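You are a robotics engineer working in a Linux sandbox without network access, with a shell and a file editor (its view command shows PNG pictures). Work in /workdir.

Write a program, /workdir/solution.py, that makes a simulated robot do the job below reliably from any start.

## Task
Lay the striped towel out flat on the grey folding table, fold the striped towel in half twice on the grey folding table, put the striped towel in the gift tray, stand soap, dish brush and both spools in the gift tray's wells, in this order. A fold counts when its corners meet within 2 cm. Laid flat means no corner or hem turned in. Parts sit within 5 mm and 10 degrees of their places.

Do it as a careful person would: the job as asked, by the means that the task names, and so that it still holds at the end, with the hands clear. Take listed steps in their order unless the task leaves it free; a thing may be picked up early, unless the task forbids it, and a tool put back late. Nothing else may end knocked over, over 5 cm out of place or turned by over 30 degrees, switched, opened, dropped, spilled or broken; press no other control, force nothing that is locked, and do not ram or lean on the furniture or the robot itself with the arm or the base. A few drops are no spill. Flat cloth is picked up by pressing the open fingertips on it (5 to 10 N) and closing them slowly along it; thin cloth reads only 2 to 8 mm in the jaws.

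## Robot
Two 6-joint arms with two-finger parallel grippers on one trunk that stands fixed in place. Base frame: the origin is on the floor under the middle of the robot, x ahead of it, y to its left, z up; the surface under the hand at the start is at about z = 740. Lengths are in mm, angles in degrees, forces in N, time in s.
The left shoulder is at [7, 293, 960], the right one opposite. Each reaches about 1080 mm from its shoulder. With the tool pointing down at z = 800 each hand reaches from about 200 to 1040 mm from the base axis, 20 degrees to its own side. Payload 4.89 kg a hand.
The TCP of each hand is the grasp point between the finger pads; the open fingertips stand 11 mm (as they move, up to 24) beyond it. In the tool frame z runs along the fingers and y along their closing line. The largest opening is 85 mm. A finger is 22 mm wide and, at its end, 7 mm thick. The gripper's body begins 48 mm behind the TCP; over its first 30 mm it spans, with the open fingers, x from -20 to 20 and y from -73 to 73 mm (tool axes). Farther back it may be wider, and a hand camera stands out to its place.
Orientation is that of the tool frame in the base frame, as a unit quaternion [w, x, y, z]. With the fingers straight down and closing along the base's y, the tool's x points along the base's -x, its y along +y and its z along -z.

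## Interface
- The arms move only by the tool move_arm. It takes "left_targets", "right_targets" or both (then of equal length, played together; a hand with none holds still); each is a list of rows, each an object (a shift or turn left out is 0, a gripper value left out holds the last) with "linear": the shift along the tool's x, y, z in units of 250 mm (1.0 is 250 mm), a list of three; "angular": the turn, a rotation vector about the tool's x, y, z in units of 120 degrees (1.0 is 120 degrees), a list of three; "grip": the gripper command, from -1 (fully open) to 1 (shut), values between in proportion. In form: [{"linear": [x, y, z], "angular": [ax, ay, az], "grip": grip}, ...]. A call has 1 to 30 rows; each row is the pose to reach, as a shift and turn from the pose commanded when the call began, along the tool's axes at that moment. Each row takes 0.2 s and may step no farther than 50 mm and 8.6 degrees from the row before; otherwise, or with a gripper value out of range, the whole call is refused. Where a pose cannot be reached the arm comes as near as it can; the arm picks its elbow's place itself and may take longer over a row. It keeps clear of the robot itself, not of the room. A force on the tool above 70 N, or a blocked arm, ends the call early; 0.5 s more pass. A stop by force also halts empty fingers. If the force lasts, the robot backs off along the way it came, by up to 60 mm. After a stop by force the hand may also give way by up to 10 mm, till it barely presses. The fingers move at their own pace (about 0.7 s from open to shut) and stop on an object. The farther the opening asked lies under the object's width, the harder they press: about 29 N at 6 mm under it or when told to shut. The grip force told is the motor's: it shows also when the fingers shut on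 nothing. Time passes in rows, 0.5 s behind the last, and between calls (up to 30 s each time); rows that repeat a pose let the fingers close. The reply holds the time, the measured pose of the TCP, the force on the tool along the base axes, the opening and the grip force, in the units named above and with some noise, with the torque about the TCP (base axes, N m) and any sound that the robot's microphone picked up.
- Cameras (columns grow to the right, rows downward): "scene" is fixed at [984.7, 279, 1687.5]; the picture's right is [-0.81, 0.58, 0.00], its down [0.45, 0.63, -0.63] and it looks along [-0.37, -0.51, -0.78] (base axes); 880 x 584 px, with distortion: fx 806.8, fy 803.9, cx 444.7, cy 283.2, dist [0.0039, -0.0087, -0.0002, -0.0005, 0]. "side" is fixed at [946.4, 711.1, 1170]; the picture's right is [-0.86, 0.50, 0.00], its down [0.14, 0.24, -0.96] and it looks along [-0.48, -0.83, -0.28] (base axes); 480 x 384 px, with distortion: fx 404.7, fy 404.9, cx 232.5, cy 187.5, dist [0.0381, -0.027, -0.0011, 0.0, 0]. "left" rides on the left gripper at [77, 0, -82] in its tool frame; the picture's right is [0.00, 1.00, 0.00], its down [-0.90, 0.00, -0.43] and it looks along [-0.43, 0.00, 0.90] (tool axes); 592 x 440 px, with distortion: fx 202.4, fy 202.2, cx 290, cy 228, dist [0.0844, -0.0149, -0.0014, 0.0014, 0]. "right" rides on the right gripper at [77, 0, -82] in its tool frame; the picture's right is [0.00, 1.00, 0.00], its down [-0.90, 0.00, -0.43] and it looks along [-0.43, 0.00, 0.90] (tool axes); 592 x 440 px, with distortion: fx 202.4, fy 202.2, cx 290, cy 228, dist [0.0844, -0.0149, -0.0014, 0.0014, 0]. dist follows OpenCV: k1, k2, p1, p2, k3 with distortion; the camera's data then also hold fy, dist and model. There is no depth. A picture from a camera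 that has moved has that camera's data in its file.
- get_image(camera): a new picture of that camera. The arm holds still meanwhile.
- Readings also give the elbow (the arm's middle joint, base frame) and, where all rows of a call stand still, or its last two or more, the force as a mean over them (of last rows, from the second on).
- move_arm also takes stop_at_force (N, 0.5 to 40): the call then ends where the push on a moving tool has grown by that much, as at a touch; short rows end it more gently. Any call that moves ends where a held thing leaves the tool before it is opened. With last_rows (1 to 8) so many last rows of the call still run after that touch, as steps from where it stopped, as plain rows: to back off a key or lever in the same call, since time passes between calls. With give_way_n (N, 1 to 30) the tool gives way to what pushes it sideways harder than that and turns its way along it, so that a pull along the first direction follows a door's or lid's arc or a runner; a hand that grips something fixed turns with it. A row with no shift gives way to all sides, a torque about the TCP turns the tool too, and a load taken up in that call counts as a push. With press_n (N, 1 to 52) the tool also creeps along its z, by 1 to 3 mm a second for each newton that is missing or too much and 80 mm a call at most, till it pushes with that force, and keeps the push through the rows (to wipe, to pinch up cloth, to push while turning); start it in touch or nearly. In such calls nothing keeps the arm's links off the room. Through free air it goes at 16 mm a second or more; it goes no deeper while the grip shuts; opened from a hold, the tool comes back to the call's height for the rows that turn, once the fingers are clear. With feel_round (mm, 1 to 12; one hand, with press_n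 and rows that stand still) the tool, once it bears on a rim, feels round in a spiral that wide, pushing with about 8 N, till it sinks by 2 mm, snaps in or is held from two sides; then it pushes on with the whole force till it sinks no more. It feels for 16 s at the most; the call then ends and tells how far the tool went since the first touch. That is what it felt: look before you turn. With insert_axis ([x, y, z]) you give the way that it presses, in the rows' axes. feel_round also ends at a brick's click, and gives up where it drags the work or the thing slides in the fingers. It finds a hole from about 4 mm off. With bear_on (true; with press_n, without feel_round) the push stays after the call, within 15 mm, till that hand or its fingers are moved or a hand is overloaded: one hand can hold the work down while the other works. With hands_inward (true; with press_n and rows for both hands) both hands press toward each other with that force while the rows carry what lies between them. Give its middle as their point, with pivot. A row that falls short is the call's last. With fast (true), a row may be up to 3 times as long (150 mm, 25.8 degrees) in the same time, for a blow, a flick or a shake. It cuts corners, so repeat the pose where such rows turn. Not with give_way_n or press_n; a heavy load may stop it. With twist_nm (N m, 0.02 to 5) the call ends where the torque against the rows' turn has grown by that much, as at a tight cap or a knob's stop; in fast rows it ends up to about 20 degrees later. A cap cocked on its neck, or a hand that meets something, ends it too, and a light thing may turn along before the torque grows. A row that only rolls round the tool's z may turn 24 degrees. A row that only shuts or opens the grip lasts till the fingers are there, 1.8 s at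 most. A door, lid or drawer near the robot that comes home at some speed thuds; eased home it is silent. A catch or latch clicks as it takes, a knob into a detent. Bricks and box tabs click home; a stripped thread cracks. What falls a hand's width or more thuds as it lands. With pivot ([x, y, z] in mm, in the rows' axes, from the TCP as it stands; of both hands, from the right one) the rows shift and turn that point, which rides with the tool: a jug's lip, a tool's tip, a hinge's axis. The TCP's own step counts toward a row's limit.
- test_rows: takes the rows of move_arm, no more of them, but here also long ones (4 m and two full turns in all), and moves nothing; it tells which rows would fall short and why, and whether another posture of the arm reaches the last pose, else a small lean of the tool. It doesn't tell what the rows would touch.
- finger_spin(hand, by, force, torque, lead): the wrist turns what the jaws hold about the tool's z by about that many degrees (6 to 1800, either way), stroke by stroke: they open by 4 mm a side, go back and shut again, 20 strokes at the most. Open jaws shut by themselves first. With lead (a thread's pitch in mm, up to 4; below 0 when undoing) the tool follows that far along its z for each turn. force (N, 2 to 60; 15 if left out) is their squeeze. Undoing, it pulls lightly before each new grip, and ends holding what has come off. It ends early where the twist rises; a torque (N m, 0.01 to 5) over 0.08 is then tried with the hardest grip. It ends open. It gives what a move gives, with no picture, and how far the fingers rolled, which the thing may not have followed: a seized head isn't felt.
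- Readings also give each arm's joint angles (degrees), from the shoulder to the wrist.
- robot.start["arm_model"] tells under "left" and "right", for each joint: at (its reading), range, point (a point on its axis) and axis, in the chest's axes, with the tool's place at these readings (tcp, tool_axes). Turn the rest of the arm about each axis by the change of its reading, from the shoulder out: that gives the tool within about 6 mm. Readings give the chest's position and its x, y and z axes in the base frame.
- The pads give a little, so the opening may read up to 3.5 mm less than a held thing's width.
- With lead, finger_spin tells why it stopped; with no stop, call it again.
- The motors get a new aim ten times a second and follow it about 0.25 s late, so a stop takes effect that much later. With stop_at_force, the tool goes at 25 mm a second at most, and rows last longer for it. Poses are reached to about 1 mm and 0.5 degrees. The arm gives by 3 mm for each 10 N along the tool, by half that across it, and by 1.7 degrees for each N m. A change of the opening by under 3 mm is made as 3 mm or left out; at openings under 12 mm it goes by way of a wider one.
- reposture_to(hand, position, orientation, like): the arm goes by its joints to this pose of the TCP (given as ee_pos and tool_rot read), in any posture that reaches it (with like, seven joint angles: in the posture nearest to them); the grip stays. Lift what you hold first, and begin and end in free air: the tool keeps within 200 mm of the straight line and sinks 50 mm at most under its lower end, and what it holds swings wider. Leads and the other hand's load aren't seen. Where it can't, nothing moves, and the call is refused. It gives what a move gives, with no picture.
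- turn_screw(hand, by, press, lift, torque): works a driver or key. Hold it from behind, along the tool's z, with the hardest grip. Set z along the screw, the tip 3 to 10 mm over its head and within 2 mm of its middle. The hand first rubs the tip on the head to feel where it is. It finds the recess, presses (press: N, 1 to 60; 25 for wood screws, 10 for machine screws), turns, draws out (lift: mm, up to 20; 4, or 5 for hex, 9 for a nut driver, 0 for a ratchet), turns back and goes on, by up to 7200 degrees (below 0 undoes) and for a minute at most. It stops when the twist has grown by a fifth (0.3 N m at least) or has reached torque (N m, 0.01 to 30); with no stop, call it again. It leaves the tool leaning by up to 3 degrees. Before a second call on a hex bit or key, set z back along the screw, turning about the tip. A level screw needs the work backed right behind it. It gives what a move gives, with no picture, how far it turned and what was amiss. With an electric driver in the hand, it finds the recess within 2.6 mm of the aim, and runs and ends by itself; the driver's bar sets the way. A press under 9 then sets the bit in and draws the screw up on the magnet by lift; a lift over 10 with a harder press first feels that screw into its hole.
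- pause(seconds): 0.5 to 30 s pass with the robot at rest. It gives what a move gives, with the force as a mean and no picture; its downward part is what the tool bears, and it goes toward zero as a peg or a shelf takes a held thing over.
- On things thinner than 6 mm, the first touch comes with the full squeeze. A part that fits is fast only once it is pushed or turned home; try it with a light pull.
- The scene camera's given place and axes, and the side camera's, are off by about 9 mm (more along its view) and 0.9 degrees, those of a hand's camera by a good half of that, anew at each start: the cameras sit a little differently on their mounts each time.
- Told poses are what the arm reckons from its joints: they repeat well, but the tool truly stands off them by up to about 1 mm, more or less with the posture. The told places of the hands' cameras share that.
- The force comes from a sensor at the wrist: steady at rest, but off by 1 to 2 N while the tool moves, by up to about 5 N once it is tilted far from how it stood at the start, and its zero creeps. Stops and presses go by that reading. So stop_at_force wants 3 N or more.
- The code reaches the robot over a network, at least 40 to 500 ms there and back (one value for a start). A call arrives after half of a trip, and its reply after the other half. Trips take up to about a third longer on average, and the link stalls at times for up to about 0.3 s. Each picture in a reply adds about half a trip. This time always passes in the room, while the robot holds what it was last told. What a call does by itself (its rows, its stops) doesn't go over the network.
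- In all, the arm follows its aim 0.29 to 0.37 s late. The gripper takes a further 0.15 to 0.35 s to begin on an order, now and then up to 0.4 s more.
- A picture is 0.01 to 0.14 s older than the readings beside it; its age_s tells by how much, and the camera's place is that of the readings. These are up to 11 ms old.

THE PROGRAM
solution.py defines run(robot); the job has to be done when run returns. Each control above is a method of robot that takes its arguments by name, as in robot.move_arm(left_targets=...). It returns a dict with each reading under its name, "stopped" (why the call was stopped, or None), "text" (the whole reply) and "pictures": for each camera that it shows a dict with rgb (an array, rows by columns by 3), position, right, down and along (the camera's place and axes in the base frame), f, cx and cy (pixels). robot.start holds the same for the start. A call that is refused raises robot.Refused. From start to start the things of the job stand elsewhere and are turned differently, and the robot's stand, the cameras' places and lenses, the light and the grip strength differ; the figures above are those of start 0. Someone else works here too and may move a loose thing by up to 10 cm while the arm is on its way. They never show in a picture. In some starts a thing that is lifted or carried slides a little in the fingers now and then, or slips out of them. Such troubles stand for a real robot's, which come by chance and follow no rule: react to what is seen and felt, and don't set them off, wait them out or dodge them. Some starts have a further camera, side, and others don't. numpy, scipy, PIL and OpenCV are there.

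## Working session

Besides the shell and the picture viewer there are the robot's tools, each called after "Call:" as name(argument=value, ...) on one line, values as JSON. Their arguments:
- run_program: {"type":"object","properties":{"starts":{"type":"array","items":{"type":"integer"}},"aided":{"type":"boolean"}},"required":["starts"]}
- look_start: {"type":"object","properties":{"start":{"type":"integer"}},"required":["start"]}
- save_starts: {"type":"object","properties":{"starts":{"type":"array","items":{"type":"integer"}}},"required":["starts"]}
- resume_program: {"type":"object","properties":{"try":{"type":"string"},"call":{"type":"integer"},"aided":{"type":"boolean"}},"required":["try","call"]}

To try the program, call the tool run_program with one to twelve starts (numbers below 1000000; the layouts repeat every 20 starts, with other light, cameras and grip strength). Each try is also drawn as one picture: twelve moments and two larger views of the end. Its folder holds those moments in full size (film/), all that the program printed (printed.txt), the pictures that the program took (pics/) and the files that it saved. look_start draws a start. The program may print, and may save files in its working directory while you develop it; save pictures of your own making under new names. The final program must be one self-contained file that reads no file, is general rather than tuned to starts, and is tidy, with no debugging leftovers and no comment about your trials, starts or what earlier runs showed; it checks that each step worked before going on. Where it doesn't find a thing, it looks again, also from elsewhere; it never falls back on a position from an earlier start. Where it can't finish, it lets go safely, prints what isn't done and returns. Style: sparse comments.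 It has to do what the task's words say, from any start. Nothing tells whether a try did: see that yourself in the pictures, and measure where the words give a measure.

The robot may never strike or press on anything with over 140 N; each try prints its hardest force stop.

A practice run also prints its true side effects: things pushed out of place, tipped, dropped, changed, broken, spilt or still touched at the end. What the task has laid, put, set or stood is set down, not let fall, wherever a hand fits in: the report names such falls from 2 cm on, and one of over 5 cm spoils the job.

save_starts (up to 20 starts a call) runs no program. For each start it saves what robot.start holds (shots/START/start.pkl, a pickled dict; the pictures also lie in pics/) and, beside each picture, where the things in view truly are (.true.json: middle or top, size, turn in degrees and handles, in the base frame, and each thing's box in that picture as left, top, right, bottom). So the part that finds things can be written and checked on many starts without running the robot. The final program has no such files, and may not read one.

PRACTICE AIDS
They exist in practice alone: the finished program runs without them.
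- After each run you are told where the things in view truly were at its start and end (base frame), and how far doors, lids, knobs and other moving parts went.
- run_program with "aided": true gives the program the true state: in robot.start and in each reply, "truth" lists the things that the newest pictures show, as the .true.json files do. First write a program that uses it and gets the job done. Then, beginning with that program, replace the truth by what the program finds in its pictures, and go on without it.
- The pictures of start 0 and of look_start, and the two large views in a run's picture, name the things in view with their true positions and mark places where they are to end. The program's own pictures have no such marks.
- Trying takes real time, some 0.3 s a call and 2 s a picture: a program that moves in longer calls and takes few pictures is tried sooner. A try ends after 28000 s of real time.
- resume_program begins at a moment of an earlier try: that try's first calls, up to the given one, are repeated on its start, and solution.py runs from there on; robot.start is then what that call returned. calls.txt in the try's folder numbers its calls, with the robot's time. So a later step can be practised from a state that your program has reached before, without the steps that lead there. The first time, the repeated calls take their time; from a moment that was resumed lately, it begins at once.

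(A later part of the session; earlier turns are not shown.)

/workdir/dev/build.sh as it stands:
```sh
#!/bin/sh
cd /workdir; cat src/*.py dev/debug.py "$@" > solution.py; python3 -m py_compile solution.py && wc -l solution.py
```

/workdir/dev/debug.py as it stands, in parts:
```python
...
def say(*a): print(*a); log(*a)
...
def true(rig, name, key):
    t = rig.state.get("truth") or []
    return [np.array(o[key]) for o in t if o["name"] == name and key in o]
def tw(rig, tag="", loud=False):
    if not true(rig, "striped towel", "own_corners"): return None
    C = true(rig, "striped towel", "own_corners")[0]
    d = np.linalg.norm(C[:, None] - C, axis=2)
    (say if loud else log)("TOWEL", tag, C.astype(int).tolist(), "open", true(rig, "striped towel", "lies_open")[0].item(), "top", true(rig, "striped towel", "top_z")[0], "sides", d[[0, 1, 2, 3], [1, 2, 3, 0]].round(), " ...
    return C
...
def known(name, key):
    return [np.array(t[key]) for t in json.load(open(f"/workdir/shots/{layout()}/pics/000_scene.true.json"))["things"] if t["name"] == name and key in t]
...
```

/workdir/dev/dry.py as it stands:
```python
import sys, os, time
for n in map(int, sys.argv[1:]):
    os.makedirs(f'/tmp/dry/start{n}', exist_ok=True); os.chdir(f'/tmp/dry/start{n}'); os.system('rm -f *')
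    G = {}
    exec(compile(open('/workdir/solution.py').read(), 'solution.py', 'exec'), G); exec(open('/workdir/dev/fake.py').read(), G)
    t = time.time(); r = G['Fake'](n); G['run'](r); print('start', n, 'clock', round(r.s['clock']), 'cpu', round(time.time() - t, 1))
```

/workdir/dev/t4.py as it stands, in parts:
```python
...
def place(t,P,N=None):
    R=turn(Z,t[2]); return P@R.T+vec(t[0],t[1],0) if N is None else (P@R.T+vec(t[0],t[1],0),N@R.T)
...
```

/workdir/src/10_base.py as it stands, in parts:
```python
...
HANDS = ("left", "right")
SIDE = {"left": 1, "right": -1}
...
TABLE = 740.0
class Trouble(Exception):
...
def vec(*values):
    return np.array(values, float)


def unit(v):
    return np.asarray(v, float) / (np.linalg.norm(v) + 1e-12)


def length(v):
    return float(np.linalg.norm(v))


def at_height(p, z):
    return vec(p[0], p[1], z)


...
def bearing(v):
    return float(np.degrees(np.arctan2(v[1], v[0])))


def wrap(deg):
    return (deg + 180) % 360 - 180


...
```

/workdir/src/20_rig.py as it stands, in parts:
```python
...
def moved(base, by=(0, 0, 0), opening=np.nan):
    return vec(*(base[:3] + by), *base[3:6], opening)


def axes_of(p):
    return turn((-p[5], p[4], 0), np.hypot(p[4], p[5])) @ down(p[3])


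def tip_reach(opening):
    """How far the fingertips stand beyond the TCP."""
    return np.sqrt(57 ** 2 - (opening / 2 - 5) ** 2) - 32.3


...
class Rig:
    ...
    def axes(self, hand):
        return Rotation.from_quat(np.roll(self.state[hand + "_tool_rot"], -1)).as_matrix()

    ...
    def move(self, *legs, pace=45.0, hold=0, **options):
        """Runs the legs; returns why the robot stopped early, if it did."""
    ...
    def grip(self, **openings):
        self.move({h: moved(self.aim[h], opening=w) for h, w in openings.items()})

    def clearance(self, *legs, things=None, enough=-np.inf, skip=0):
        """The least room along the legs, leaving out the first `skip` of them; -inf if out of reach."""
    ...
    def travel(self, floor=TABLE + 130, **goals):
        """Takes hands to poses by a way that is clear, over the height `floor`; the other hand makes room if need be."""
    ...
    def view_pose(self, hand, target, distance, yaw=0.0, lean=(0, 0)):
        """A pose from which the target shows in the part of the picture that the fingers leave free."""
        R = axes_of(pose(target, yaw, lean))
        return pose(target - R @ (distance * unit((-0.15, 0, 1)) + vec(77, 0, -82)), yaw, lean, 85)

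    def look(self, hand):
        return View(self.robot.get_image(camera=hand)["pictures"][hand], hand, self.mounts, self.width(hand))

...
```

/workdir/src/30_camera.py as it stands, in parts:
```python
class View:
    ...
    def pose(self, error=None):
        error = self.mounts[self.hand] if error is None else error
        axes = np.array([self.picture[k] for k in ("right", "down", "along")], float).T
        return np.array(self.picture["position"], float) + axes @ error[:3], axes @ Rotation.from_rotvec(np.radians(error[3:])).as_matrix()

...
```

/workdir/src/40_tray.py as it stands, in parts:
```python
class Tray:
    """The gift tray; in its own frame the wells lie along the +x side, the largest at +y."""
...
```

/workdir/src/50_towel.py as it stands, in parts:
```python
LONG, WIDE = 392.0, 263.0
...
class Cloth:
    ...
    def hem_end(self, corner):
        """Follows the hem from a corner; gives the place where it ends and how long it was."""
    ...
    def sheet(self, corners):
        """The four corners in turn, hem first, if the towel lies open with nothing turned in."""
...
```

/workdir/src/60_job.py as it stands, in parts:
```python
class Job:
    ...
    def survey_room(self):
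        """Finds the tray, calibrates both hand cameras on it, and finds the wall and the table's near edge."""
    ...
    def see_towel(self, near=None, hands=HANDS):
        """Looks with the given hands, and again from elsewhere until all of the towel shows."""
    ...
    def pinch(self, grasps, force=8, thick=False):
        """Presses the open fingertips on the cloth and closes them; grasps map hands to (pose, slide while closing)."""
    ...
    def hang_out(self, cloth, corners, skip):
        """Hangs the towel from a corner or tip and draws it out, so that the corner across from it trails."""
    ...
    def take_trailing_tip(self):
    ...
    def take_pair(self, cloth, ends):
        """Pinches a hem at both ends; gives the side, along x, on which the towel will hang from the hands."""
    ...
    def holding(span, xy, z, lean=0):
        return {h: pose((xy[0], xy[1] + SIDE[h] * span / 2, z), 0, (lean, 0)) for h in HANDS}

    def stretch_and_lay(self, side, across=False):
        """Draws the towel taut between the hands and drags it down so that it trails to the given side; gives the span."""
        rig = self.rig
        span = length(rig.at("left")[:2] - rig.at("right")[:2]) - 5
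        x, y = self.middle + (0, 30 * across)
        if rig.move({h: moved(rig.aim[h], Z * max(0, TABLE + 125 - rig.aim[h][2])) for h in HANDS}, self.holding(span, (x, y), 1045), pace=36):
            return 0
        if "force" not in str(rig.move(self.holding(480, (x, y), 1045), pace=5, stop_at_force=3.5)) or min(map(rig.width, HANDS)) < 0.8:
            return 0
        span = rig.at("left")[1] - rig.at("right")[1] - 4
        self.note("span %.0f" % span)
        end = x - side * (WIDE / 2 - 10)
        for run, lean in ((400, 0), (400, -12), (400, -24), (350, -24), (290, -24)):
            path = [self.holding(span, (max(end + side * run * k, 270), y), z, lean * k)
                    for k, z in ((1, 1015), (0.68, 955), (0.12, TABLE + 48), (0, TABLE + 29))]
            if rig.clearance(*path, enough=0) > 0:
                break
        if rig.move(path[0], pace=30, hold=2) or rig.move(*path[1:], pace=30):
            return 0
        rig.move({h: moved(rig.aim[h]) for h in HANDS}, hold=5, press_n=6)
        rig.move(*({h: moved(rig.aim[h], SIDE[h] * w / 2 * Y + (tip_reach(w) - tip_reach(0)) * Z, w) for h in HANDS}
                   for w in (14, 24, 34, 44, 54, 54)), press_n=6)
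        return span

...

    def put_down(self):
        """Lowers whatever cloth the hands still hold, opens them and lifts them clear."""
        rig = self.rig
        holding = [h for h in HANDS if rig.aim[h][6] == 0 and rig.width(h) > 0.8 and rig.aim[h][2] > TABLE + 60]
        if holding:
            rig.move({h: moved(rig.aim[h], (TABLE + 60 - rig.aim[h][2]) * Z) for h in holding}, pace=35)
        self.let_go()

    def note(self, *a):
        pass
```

View /workdir/view/a.png

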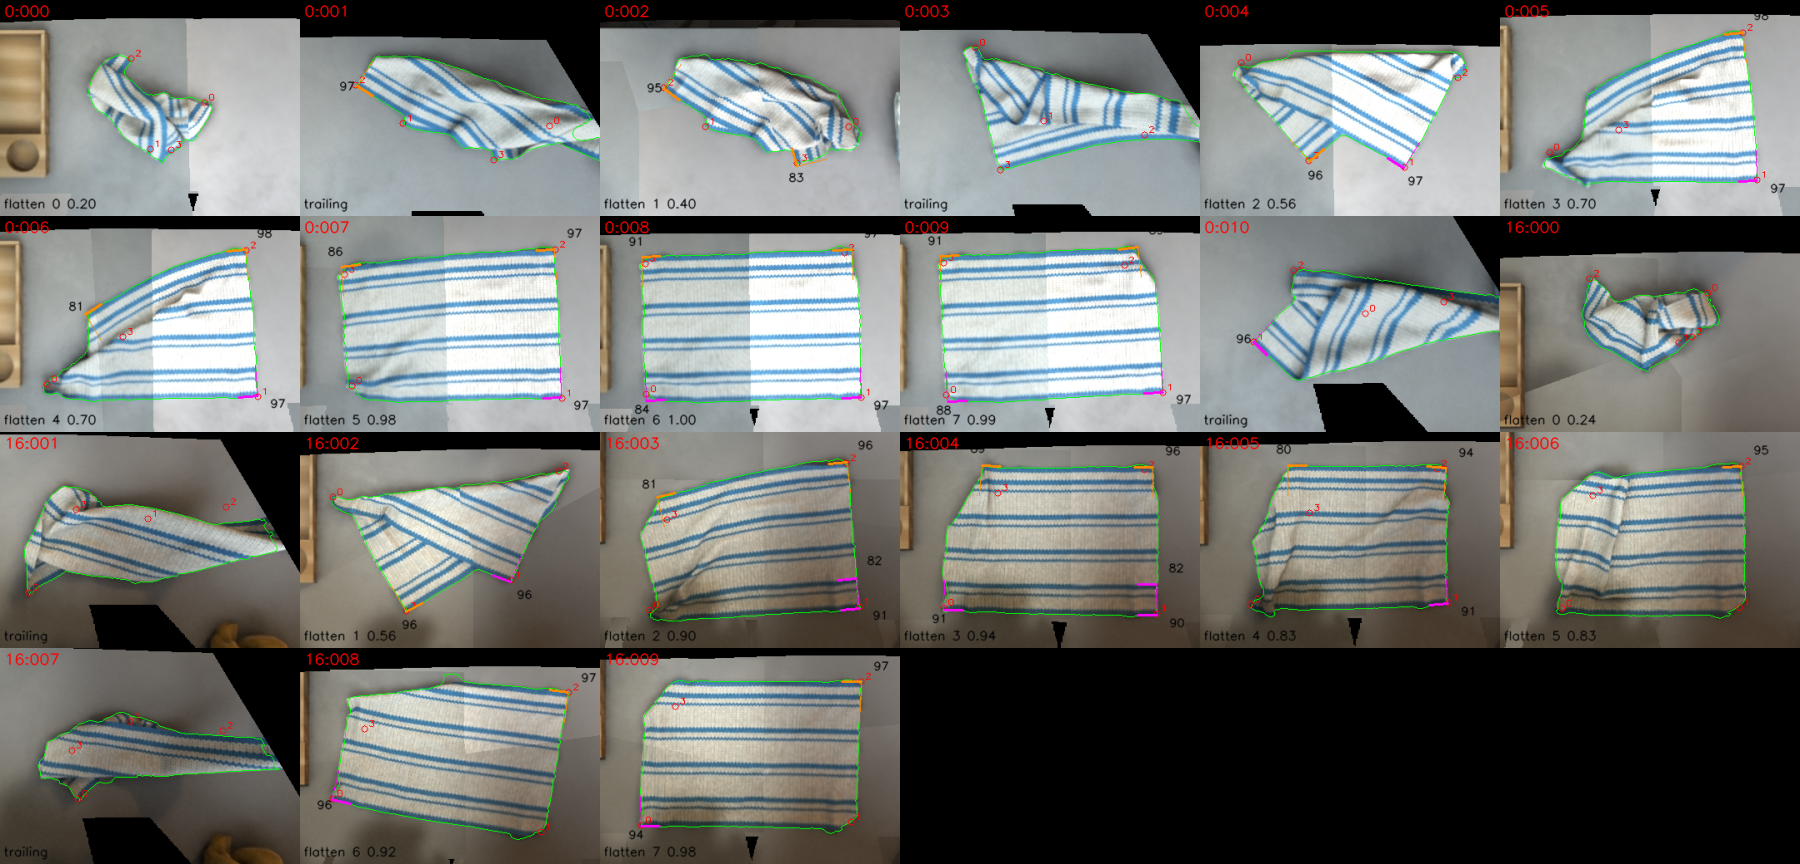

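```bash
cd /workdir; python3 - <<'E'
s=open('src/60_job.py').read()
a=s.index("        end = x - side * (WIDE / 2 - 10)"); b=s.index("    def put_down")
s=s[:a]+'''        end = x - side * (WIDE / 2 - 20)
        for run, lean in ((390, 0), (390, -12), (390, -24), (340, -24), (280, -24)):
            path = [self.holding(span, (max(end + side * run * k, 270), y), z, lean * k)
                    for k, z in ((1, 1015), (0.62, 955), (0.08, TABLE + 72), (0, TABLE + 62))]
            if rig.clearance(*path, enough=0) > 0:
                break
        # The last bit goes back and inward, which sweeps the hanging corners out from under the hem.
        if rig.move(path[0], pace=30, hold=2) or rig.move(*path[1:], pace=30) or \\
                rig.move(self.holding(span - 50, (end + side * 22, y), TABLE + 29), pace=12):
            return 0
        rig.move({h: moved(rig.aim[h]) for h in HANDS}, hold=4, press_n=6)
        spread = ((0, 8, 12), (0, 16, 24), (0, 24, 36), (0, 30, 46), (10, 37, 46), (20, 44, 46), (30, 50, 46), (36, 53, 46))
        rig.move(*({h: moved(rig.aim[h], vec(-side * back, SIDE[h] * out, tip_reach(w) - tip_reach(0)), w) for h in HANDS}
                   for back, out, w in spread), press_n=6)
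        return span

    def flatten(self):
        rig, hung, stalls, best, last = self.rig, 0, 0, 0, None
        for attempt in range(12):
            cloth = self.see_towel()
            corners = cloth.corners()
            self.note("flatten %d %.2f" % (attempt, cloth.area / LONG / WIDE), cloth, corners)
            ring = cloth.sheet(corners)
            if ring is not None and abs(wrap(2 * bearing(ring[1] - ring[0]) - 180)) < 20:
                sides = np.linalg.norm(ring - np.roll(ring, -1, 0), axis=1)
                self.note("sheet %s" % sides.round(1))
                self.inspect(ring)
                if np.all(sides > vec(LONG, WIDE, LONG, WIDE) - 8):
                    return ring
            stalls, best = (0, cloth.area) if cloth.area > min(1.04 * best, 0.96 * LONG * WIDE) else (stalls + 1, best)
            good = [c for c in corners if c.score > 0.85]
            pairs = [(a.score + b.score + length(a.xy - b.xy) / LONG, (a, b))
                     for a, b in combinations(good, 2) if a.hem == b.hem and 190 < length(a.xy - b.xy) < LONG + 20]
            for corner in good:
                end, run = cloth.hem_end(corner)
                if run > 290:
                    pairs.append((corner.score + 0.7 + run / LONG, (corner, end)))
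            side = 0
            for _, ends in sorted(pairs, key=lambda p: 0.1 * (p[1][0].hem == last) - p[0]) if stalls < 2 else ():
                side = self.take_pair(cloth, ends)
                if side or rig.aim["left"][6] == 0:
                    self.note("pair %s %s side %d" % (ends[0].xy, ends[1].xy, side))
                    last = ends[0].hem
                    break
            if side:
                self.stretch_and_lay(side)
            elif rig.aim["left"][6] > 0:
                if self.hang_out(cloth, corners, hung // 2) and self.take_trailing_tip():
                    self.stretch_and_lay(1, across=True)
                hung, stalls, best, last = hung + 1, 0, 0, None
            self.put_down()
        raise Trouble("the towel could not be laid flat")

    def inspect(self, ring):
        rig = self.rig
        for hem in (ring[:2], ring[2:]):
            ends = dict(zip(HANDS, sorted(hem, key=lambda p: -p[1])))
            rig.travel(TABLE + 60, **{h: rig.view_pose(h, at_height(p + 0.06 * (ring.mean(0) - p), TABLE), 165) for h, p in ends.items()})
            [rig.look(h) for h in HANDS]

    def lay_path(self, hold, crease, toward, hang, drag, floor=TABLE):
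        """Poses that bring a hanging, doubled towel down with its crease at the given place and the rest trailing."""
        across, run = vec(-toward[1], toward[0]), hang + drag
        span, path = length(hold["left"][:2] - hold["right"][:2]), []
        order = np.sign((hold["left"][:2] - hold["right"][:2]) @ across)
        for back, height, lean in ((run + 30, hang + 42, 0), (run - 45, hang + 2, 8), (30, 52, 36), (0, 35, 40)):
            path.append({h: pose(at_height(crease - back * toward + order * SIDE[h] * span / 2 * across, floor + height),
                                 p[3] + wrap(2 * (bearing(across) - p[3])) / 2, lean * toward) for h, p in hold.items()})
        return path

    def fold(self, ends, toward, centre, half, opening, force):
        """Pinches the ends of the middle line, lifts the towel so that its halves hang together, and lays it over."""
        rig, options, hang = self.rig, [], half - opening / 2 + 4
        yaw = wrap(2 * bearing(ends[1] - ends[0])) / 2
        for order, *turns in product((1, -1), (0, -180, 180), (0, -180, 180)):
            hold = {h: pose(at_height(p, TABLE + 40), yaw + t, opening=opening) for h, p, t in zip(HANDS, ends[::order], turns)}
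            path = [{h: moved(p, (hang + 5) * Z) for h, p in hold.items()}, *self.lay_path(hold, centre + (half / 2 - 18) * toward, toward, hang, 55)]
            room = rig.clearance(hold, *path, skip=1, enough=3)
            options.append((min(room, 30) - sum(abs(p[3]) for p in hold.values()) / 20 if room > 3 else -np.inf, hold, path))
        room, hold, path = max(options, key=lambda o: o[0])
        if room == -np.inf:
            return False
        rig.travel(**{h: moved(p, 50 * Z, opening) for h, p in hold.items()})
        if not self.pinch({h: (p, (0, 0)) for h, p in hold.items()}, force, thick=force > 9):
            return False
        self.note("pinched")
        if rig.move(*path[:2], pace=25, hold=3) or min(map(rig.width, HANDS)) < 0.8:
            return False
        self.note("hanging")
        if rig.move(*path[2:], pace=22):
            return False
        self.note("laid")
        self.draw_out()
        return True

    def draw_out(self):
        rig = self.rig
        rig.grip(left=24, right=24)
        rig.move({h: moved(rig.aim[h], -50 * rig.axes(h)[:, 2]) for h in HANDS}, pace=17)

'''+s[b:]
open('src/60_job.py','w').write(s)
E
cat >> dev/debug.py <<'E'
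def mism(rig, tag):
    C = tw(rig, tag)
    if C is not None: say("%.0f" % rig.state["clock"], tag, "01", (C[0] - C[1])[:2], "32", (C[3] - C[2])[:2], "03", (C[0] - C[3])[:2], "12", (C[1] - C[2])[:2], "top", true(rig, "striped towel", "top_z")[0])
    return C
E
cat > dev/e3.py <<'E'
def run(robot):
    job = Job(robot); rig = job.rig
    job.survey_room()
    try:
        ring = job.flatten(); tw(rig, "FLAT %.0f" % rig.state["clock"], True)
        a, b = ring[:2].mean(0), ring[2:].mean(0); d = unit(b - a)
        ok = job.fold([a + 15 * d, b - 15 * d], vec(0, 1), job.middle, LONG / 2, 38, 8)
        job.put_down()
        cloth = job.see_towel(); job.note("fold1 %s" % ok, cloth, cloth.corners())
        C = mism(rig, "FOLD1")
        if not ok: return
        m = C[:, :2].mean(0); across = unit(C[0, :2] + C[1, :2] - C[2, :2] - C[3, :2]); way = vec(-across[1], across[0]); way *= np.sign(way[1])
        ok = job.fold([m + 22 * way, m + 170 * way], vec(-1, 0), vec(max(job.middle[0], 600), job.middle[1]), WIDE / 2, 54, 12)
        job.put_down()
        cloth = job.see_towel(); job.note("fold2 %s" % ok, cloth, cloth.corners())
        mism(rig, "FOLD2")
        with open("job.pkl", "wb") as f: pickle.dump((job.tray.place, rig.mounts, rig.wall, job.edge, job.middle, rig.aim), f)
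    except Trouble as e: say(e)
E
dev/build.sh dev/e3.py
cat > dev/t9.py <<'E'
def run(robot):
    job = Job(robot); rig = job.rig
    tb = known("grey folding table", "top")[0]; job.tray = Tray(*known("gift tray", "centre")[0][:2], 0); rig.wall = tb[1] - 693; job.edge = tb[0] - 350
    job.middle = vec(np.clip(560, job.edge + 200, job.edge + 330), job.tray.place[1] + 126 + LONG / 2 + 65)
    m = job.middle; rig.travel(**rig.HOME)
    ring = np.array([m + (a * 131, b * 196) for a, b in ((1, 1), (1, -1), (-1, -1), (-1, 1))]); job.inspect(ring)
    print(job.fold([m - (116, 0), m + (116, 0)], vec(0, 1), m, LONG / 2, 38, 8), {h: rig.aim[h][:4] for h in HANDS}); job.put_down()
    print(job.fold([m - (0, 76), m + (0, 72)], vec(-1, 0), vec(max(m[0], 600), m[1]), WIDE / 2, 54, 12), {h: rig.aim[h][:4] for h in HANDS})
E
dev/build.sh dev/t9.py; python3 dev/dry.py 0 3 13 16; dev/build.sh dev/e3.py
```

```text
968 solution.py
958 solution.py
True {'left': array([676. , 187.1, 813.3,   0. ]), 'right': array([444. , 187.1, 813.3,   0. ])}
True {'left': array([520.1, 149. , 813.3, -90. ]), 'right': array([520.1,   1. , 813.3,  90. ])}
start 0 clock 48 cpu 1.0
False {'left': array([567.4, 309.2, 821.2,   0. ]), 'right': array([567.4, -59.2, 821.2,   0. ])}
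True {'left': array([558.1, 199. , 813.3, -90. ]), 'right': array([558.1,  51. , 813.3,  90. ])}
start 3 clock 27 cpu 1.0
True {'left': array([704. , 137.1, 813.3,   0. ]), 'right': array([472. , 137.1, 813.3,   0. ])}
True {'left': array([520.1,  99. , 813.3, -90. ]), 'right': array([520.1, -49. , 813.3,  90. ])}
start 13 clock 48 cpu 1.0
fake: unreachable right [444.  237.1 813.3] 0.0 [-0. 40.]
True {'left': array([676. , 237.1, 813.3,   0. ]), 'right': array([444. , 237.1, 813.3,   0. ])}
fake: unreachable right [444.  237.1 813.3] 0.0 [-0. 40.]
fake: unreachable right [444.  237.1 841.7] 0.0 [-0. 40.]
fake: unreachable right [444.  237.1 870. ] 0.0 [-0. 40.]
True {'left': array([520.1, 199. , 813.3, -90. ]), 'right': array([520.1,  51. , 813.3,  90. ])}
start 16 clock 49 cpu 1.0
968 solution.py
```

```bash
cd /workdir; sed -i 's/vec(0, 1), m, LONG/vec(0, -1), m, LONG/' dev/t9.py; sed -i 's/vec(0, 1), job.middle, LONG/vec(0, -1), job.middle, LONG/; s/\[m + 22 \* way, m + 170 \* way\]/[m - 22 * way, m - 170 * way]/' dev/e3.py
dev/build.sh dev/t9.py; python3 dev/dry.py 0 3 13 16 9 1 2; dev/build.sh dev/e3.py
```

```text
958 solution.py
True {'left': array([676. , -37.1, 813.3,   0. ]), 'right': array([444. , -37.1, 813.3,   0. ])}
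True {'left': array([520.1, 149. , 813.3, -90. ]), 'right': array([520.1,   1. , 813.3,  90. ])}
start 0 clock 48 cpu 1.1
True {'left': array([754. ,  12.9, 813.3,   0. ]), 'right': array([522. ,  12.9, 813.3,   0. ])}
True {'left': array([558.1, 199. , 813.3, -90. ]), 'right': array([558.1,  51. , 813.3,  90. ])}
start 3 clock 49 cpu 1.2
fake: unreachable left [704.  -65.7 787.8] 0.0 [ -0. -40.]
fake: unreachable left [704.  -76.4 800.5] 0.0 [ -0. -40.]
fake: unreachable left [704.  -87.1 813.3] 0.0 [ -0. -40.]
True {'left': array([704. , -87.1, 813.3,   0. ]), 'right': array([472. , -87.1, 813.3,   0. ])}
fake: unreachable left [704.  -87.1 813.3] 0.0 [ -0. -40.]
fake: unreachable left [704.  -87.1 841.7] 0.0 [ -0. -40.]
fake: unreachable left [704.  -87.1 870. ] 0.0 [ -0. -40.]
fake: unreachable left [695.7 -74.  870. ] -6.428571428564979 [ -0.  -37.1]
True {'left': array([520.1,  99. , 813.3, -90. ]), 'right': array([520.1, -49. , 813.3,  90. ])}
start 13 clock 48 cpu 1.2
True {'left': array([676. ,  12.9, 813.3,   0. ]), 'right': array([444. ,  12.9, 813.3,   0. ])}
True {'left': array([520.1, 199. , 813.3, -90. ]), 'right': array([520.1,  51. , 813.3,  90. ])}
start 16 clock 49 cpu 1.1
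True {'left': array([704. ,  12.9, 813.3,   0. ]), 'right': array([472. ,  12.9, 813.3,   0. ])}
True {'left': array([520.1, 199. , 813.3, -90. ]), 'right': array([520.1,  51. , 813.3,  90. ])}
start 9 clock 49 cpu 1.1
True {'left': array([704. ,  12.9, 813.3,   0. ]), 'right': array([472. ,  12.9, 813.3,   0. ])}
True {'left': array([520.1, 199. , 813.3, -90. ]), 'right': array([520.1,  51. , 813.3,  90. ])}
start 1 clock 49 cpu 1.1
True {'left': array([676. , -37.1, 813.3,   0. ]), 'right': array([444. , -37.1, 813.3,   0. ])}
True {'left': array([520.1, 149. , 813.3, -90. ]), 'right': array([520.1,   1. , 813.3,  90. ])}
start 2 clock 48 cpu 1.1
968 solution.py
```

```bash
cd /workdir; python3 - <<'E'
s=open('src/60_job.py').read()
s=s.replace('''        for order, *turns in product((1, -1), (0, -180, 180), (0, -180, 180)):''','''        for order, shift, *turns in product((1, -1), (0, 40), (0, -180, 180), (0, -180, 180)):''')
s=s.replace('''centre + (half / 2 - 18) * toward, toward, hang, 55)]
            room = rig.clearance(hold, *path, skip=1, enough=3)
            options.append((min(room, 30) - sum(abs(p[3]) for p in hold.values()) / 20 if room > 3 else -np.inf, hold, path))''','''centre + (half / 2 - 18 - shift) * toward, toward, hang, 55)]
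            room = rig.clearance(hold, *path, skip=1, enough=3)
            options.append((min(room, 30) - (shift + sum(abs(p[3]) for p in hold.values())) / 20 if room > 3 else -np.inf, hold, path))''')
s=s.replace('''lean * toward) for h, p in hold.items()})
        return path
''','''lean * toward) for h, p in hold.items()})
        return path + [{h: moved(p, -45 * axes_of(p)[:, 2]) for h, p in path[-1].items()}]
''')
s=s.replace("if rig.move(*path[2:], pace=22):","if rig.move(*path[2:-1], pace=22):")
s=s.replace('''        self.draw_out()
        return True

    def draw_out(self):
        rig = self.rig
        rig.grip(left=24, right=24)
        rig.move({h: moved(rig.aim[h], -50 * rig.axes(h)[:, 2]) for h in HANDS}, pace=17)
''','''        rig.grip(left=24, right=24)
        rig.move(path[-1], pace=15)
        return True
''')
open('src/60_job.py','w').write(s)
E
dev/build.sh dev/t9.py; python3 dev/dry.py 13 3; dev/build.sh dev/e3.py
```

```text
954 solution.py
True {'left': array([704. , -43.9, 809.5,   0. ]), 'right': array([472. , -43.9, 809.5,   0. ])}
True {'left': array([523.3,  99. , 809.5, -90. ]), 'right': array([523.3, -49. , 809.5,  90. ])}
start 13 clock 48 cpu 1.7
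True {'left': array([754. ,  16.1, 809.5,   0. ]), 'right': array([522. ,  16.1, 809.5,   0. ])}
True {'left': array([561.3, 199. , 809.5, -90. ]), 'right': array([561.3,  51. , 809.5,  90. ])}
start 3 clock 49 cpu 1.6
964 solution.py
```

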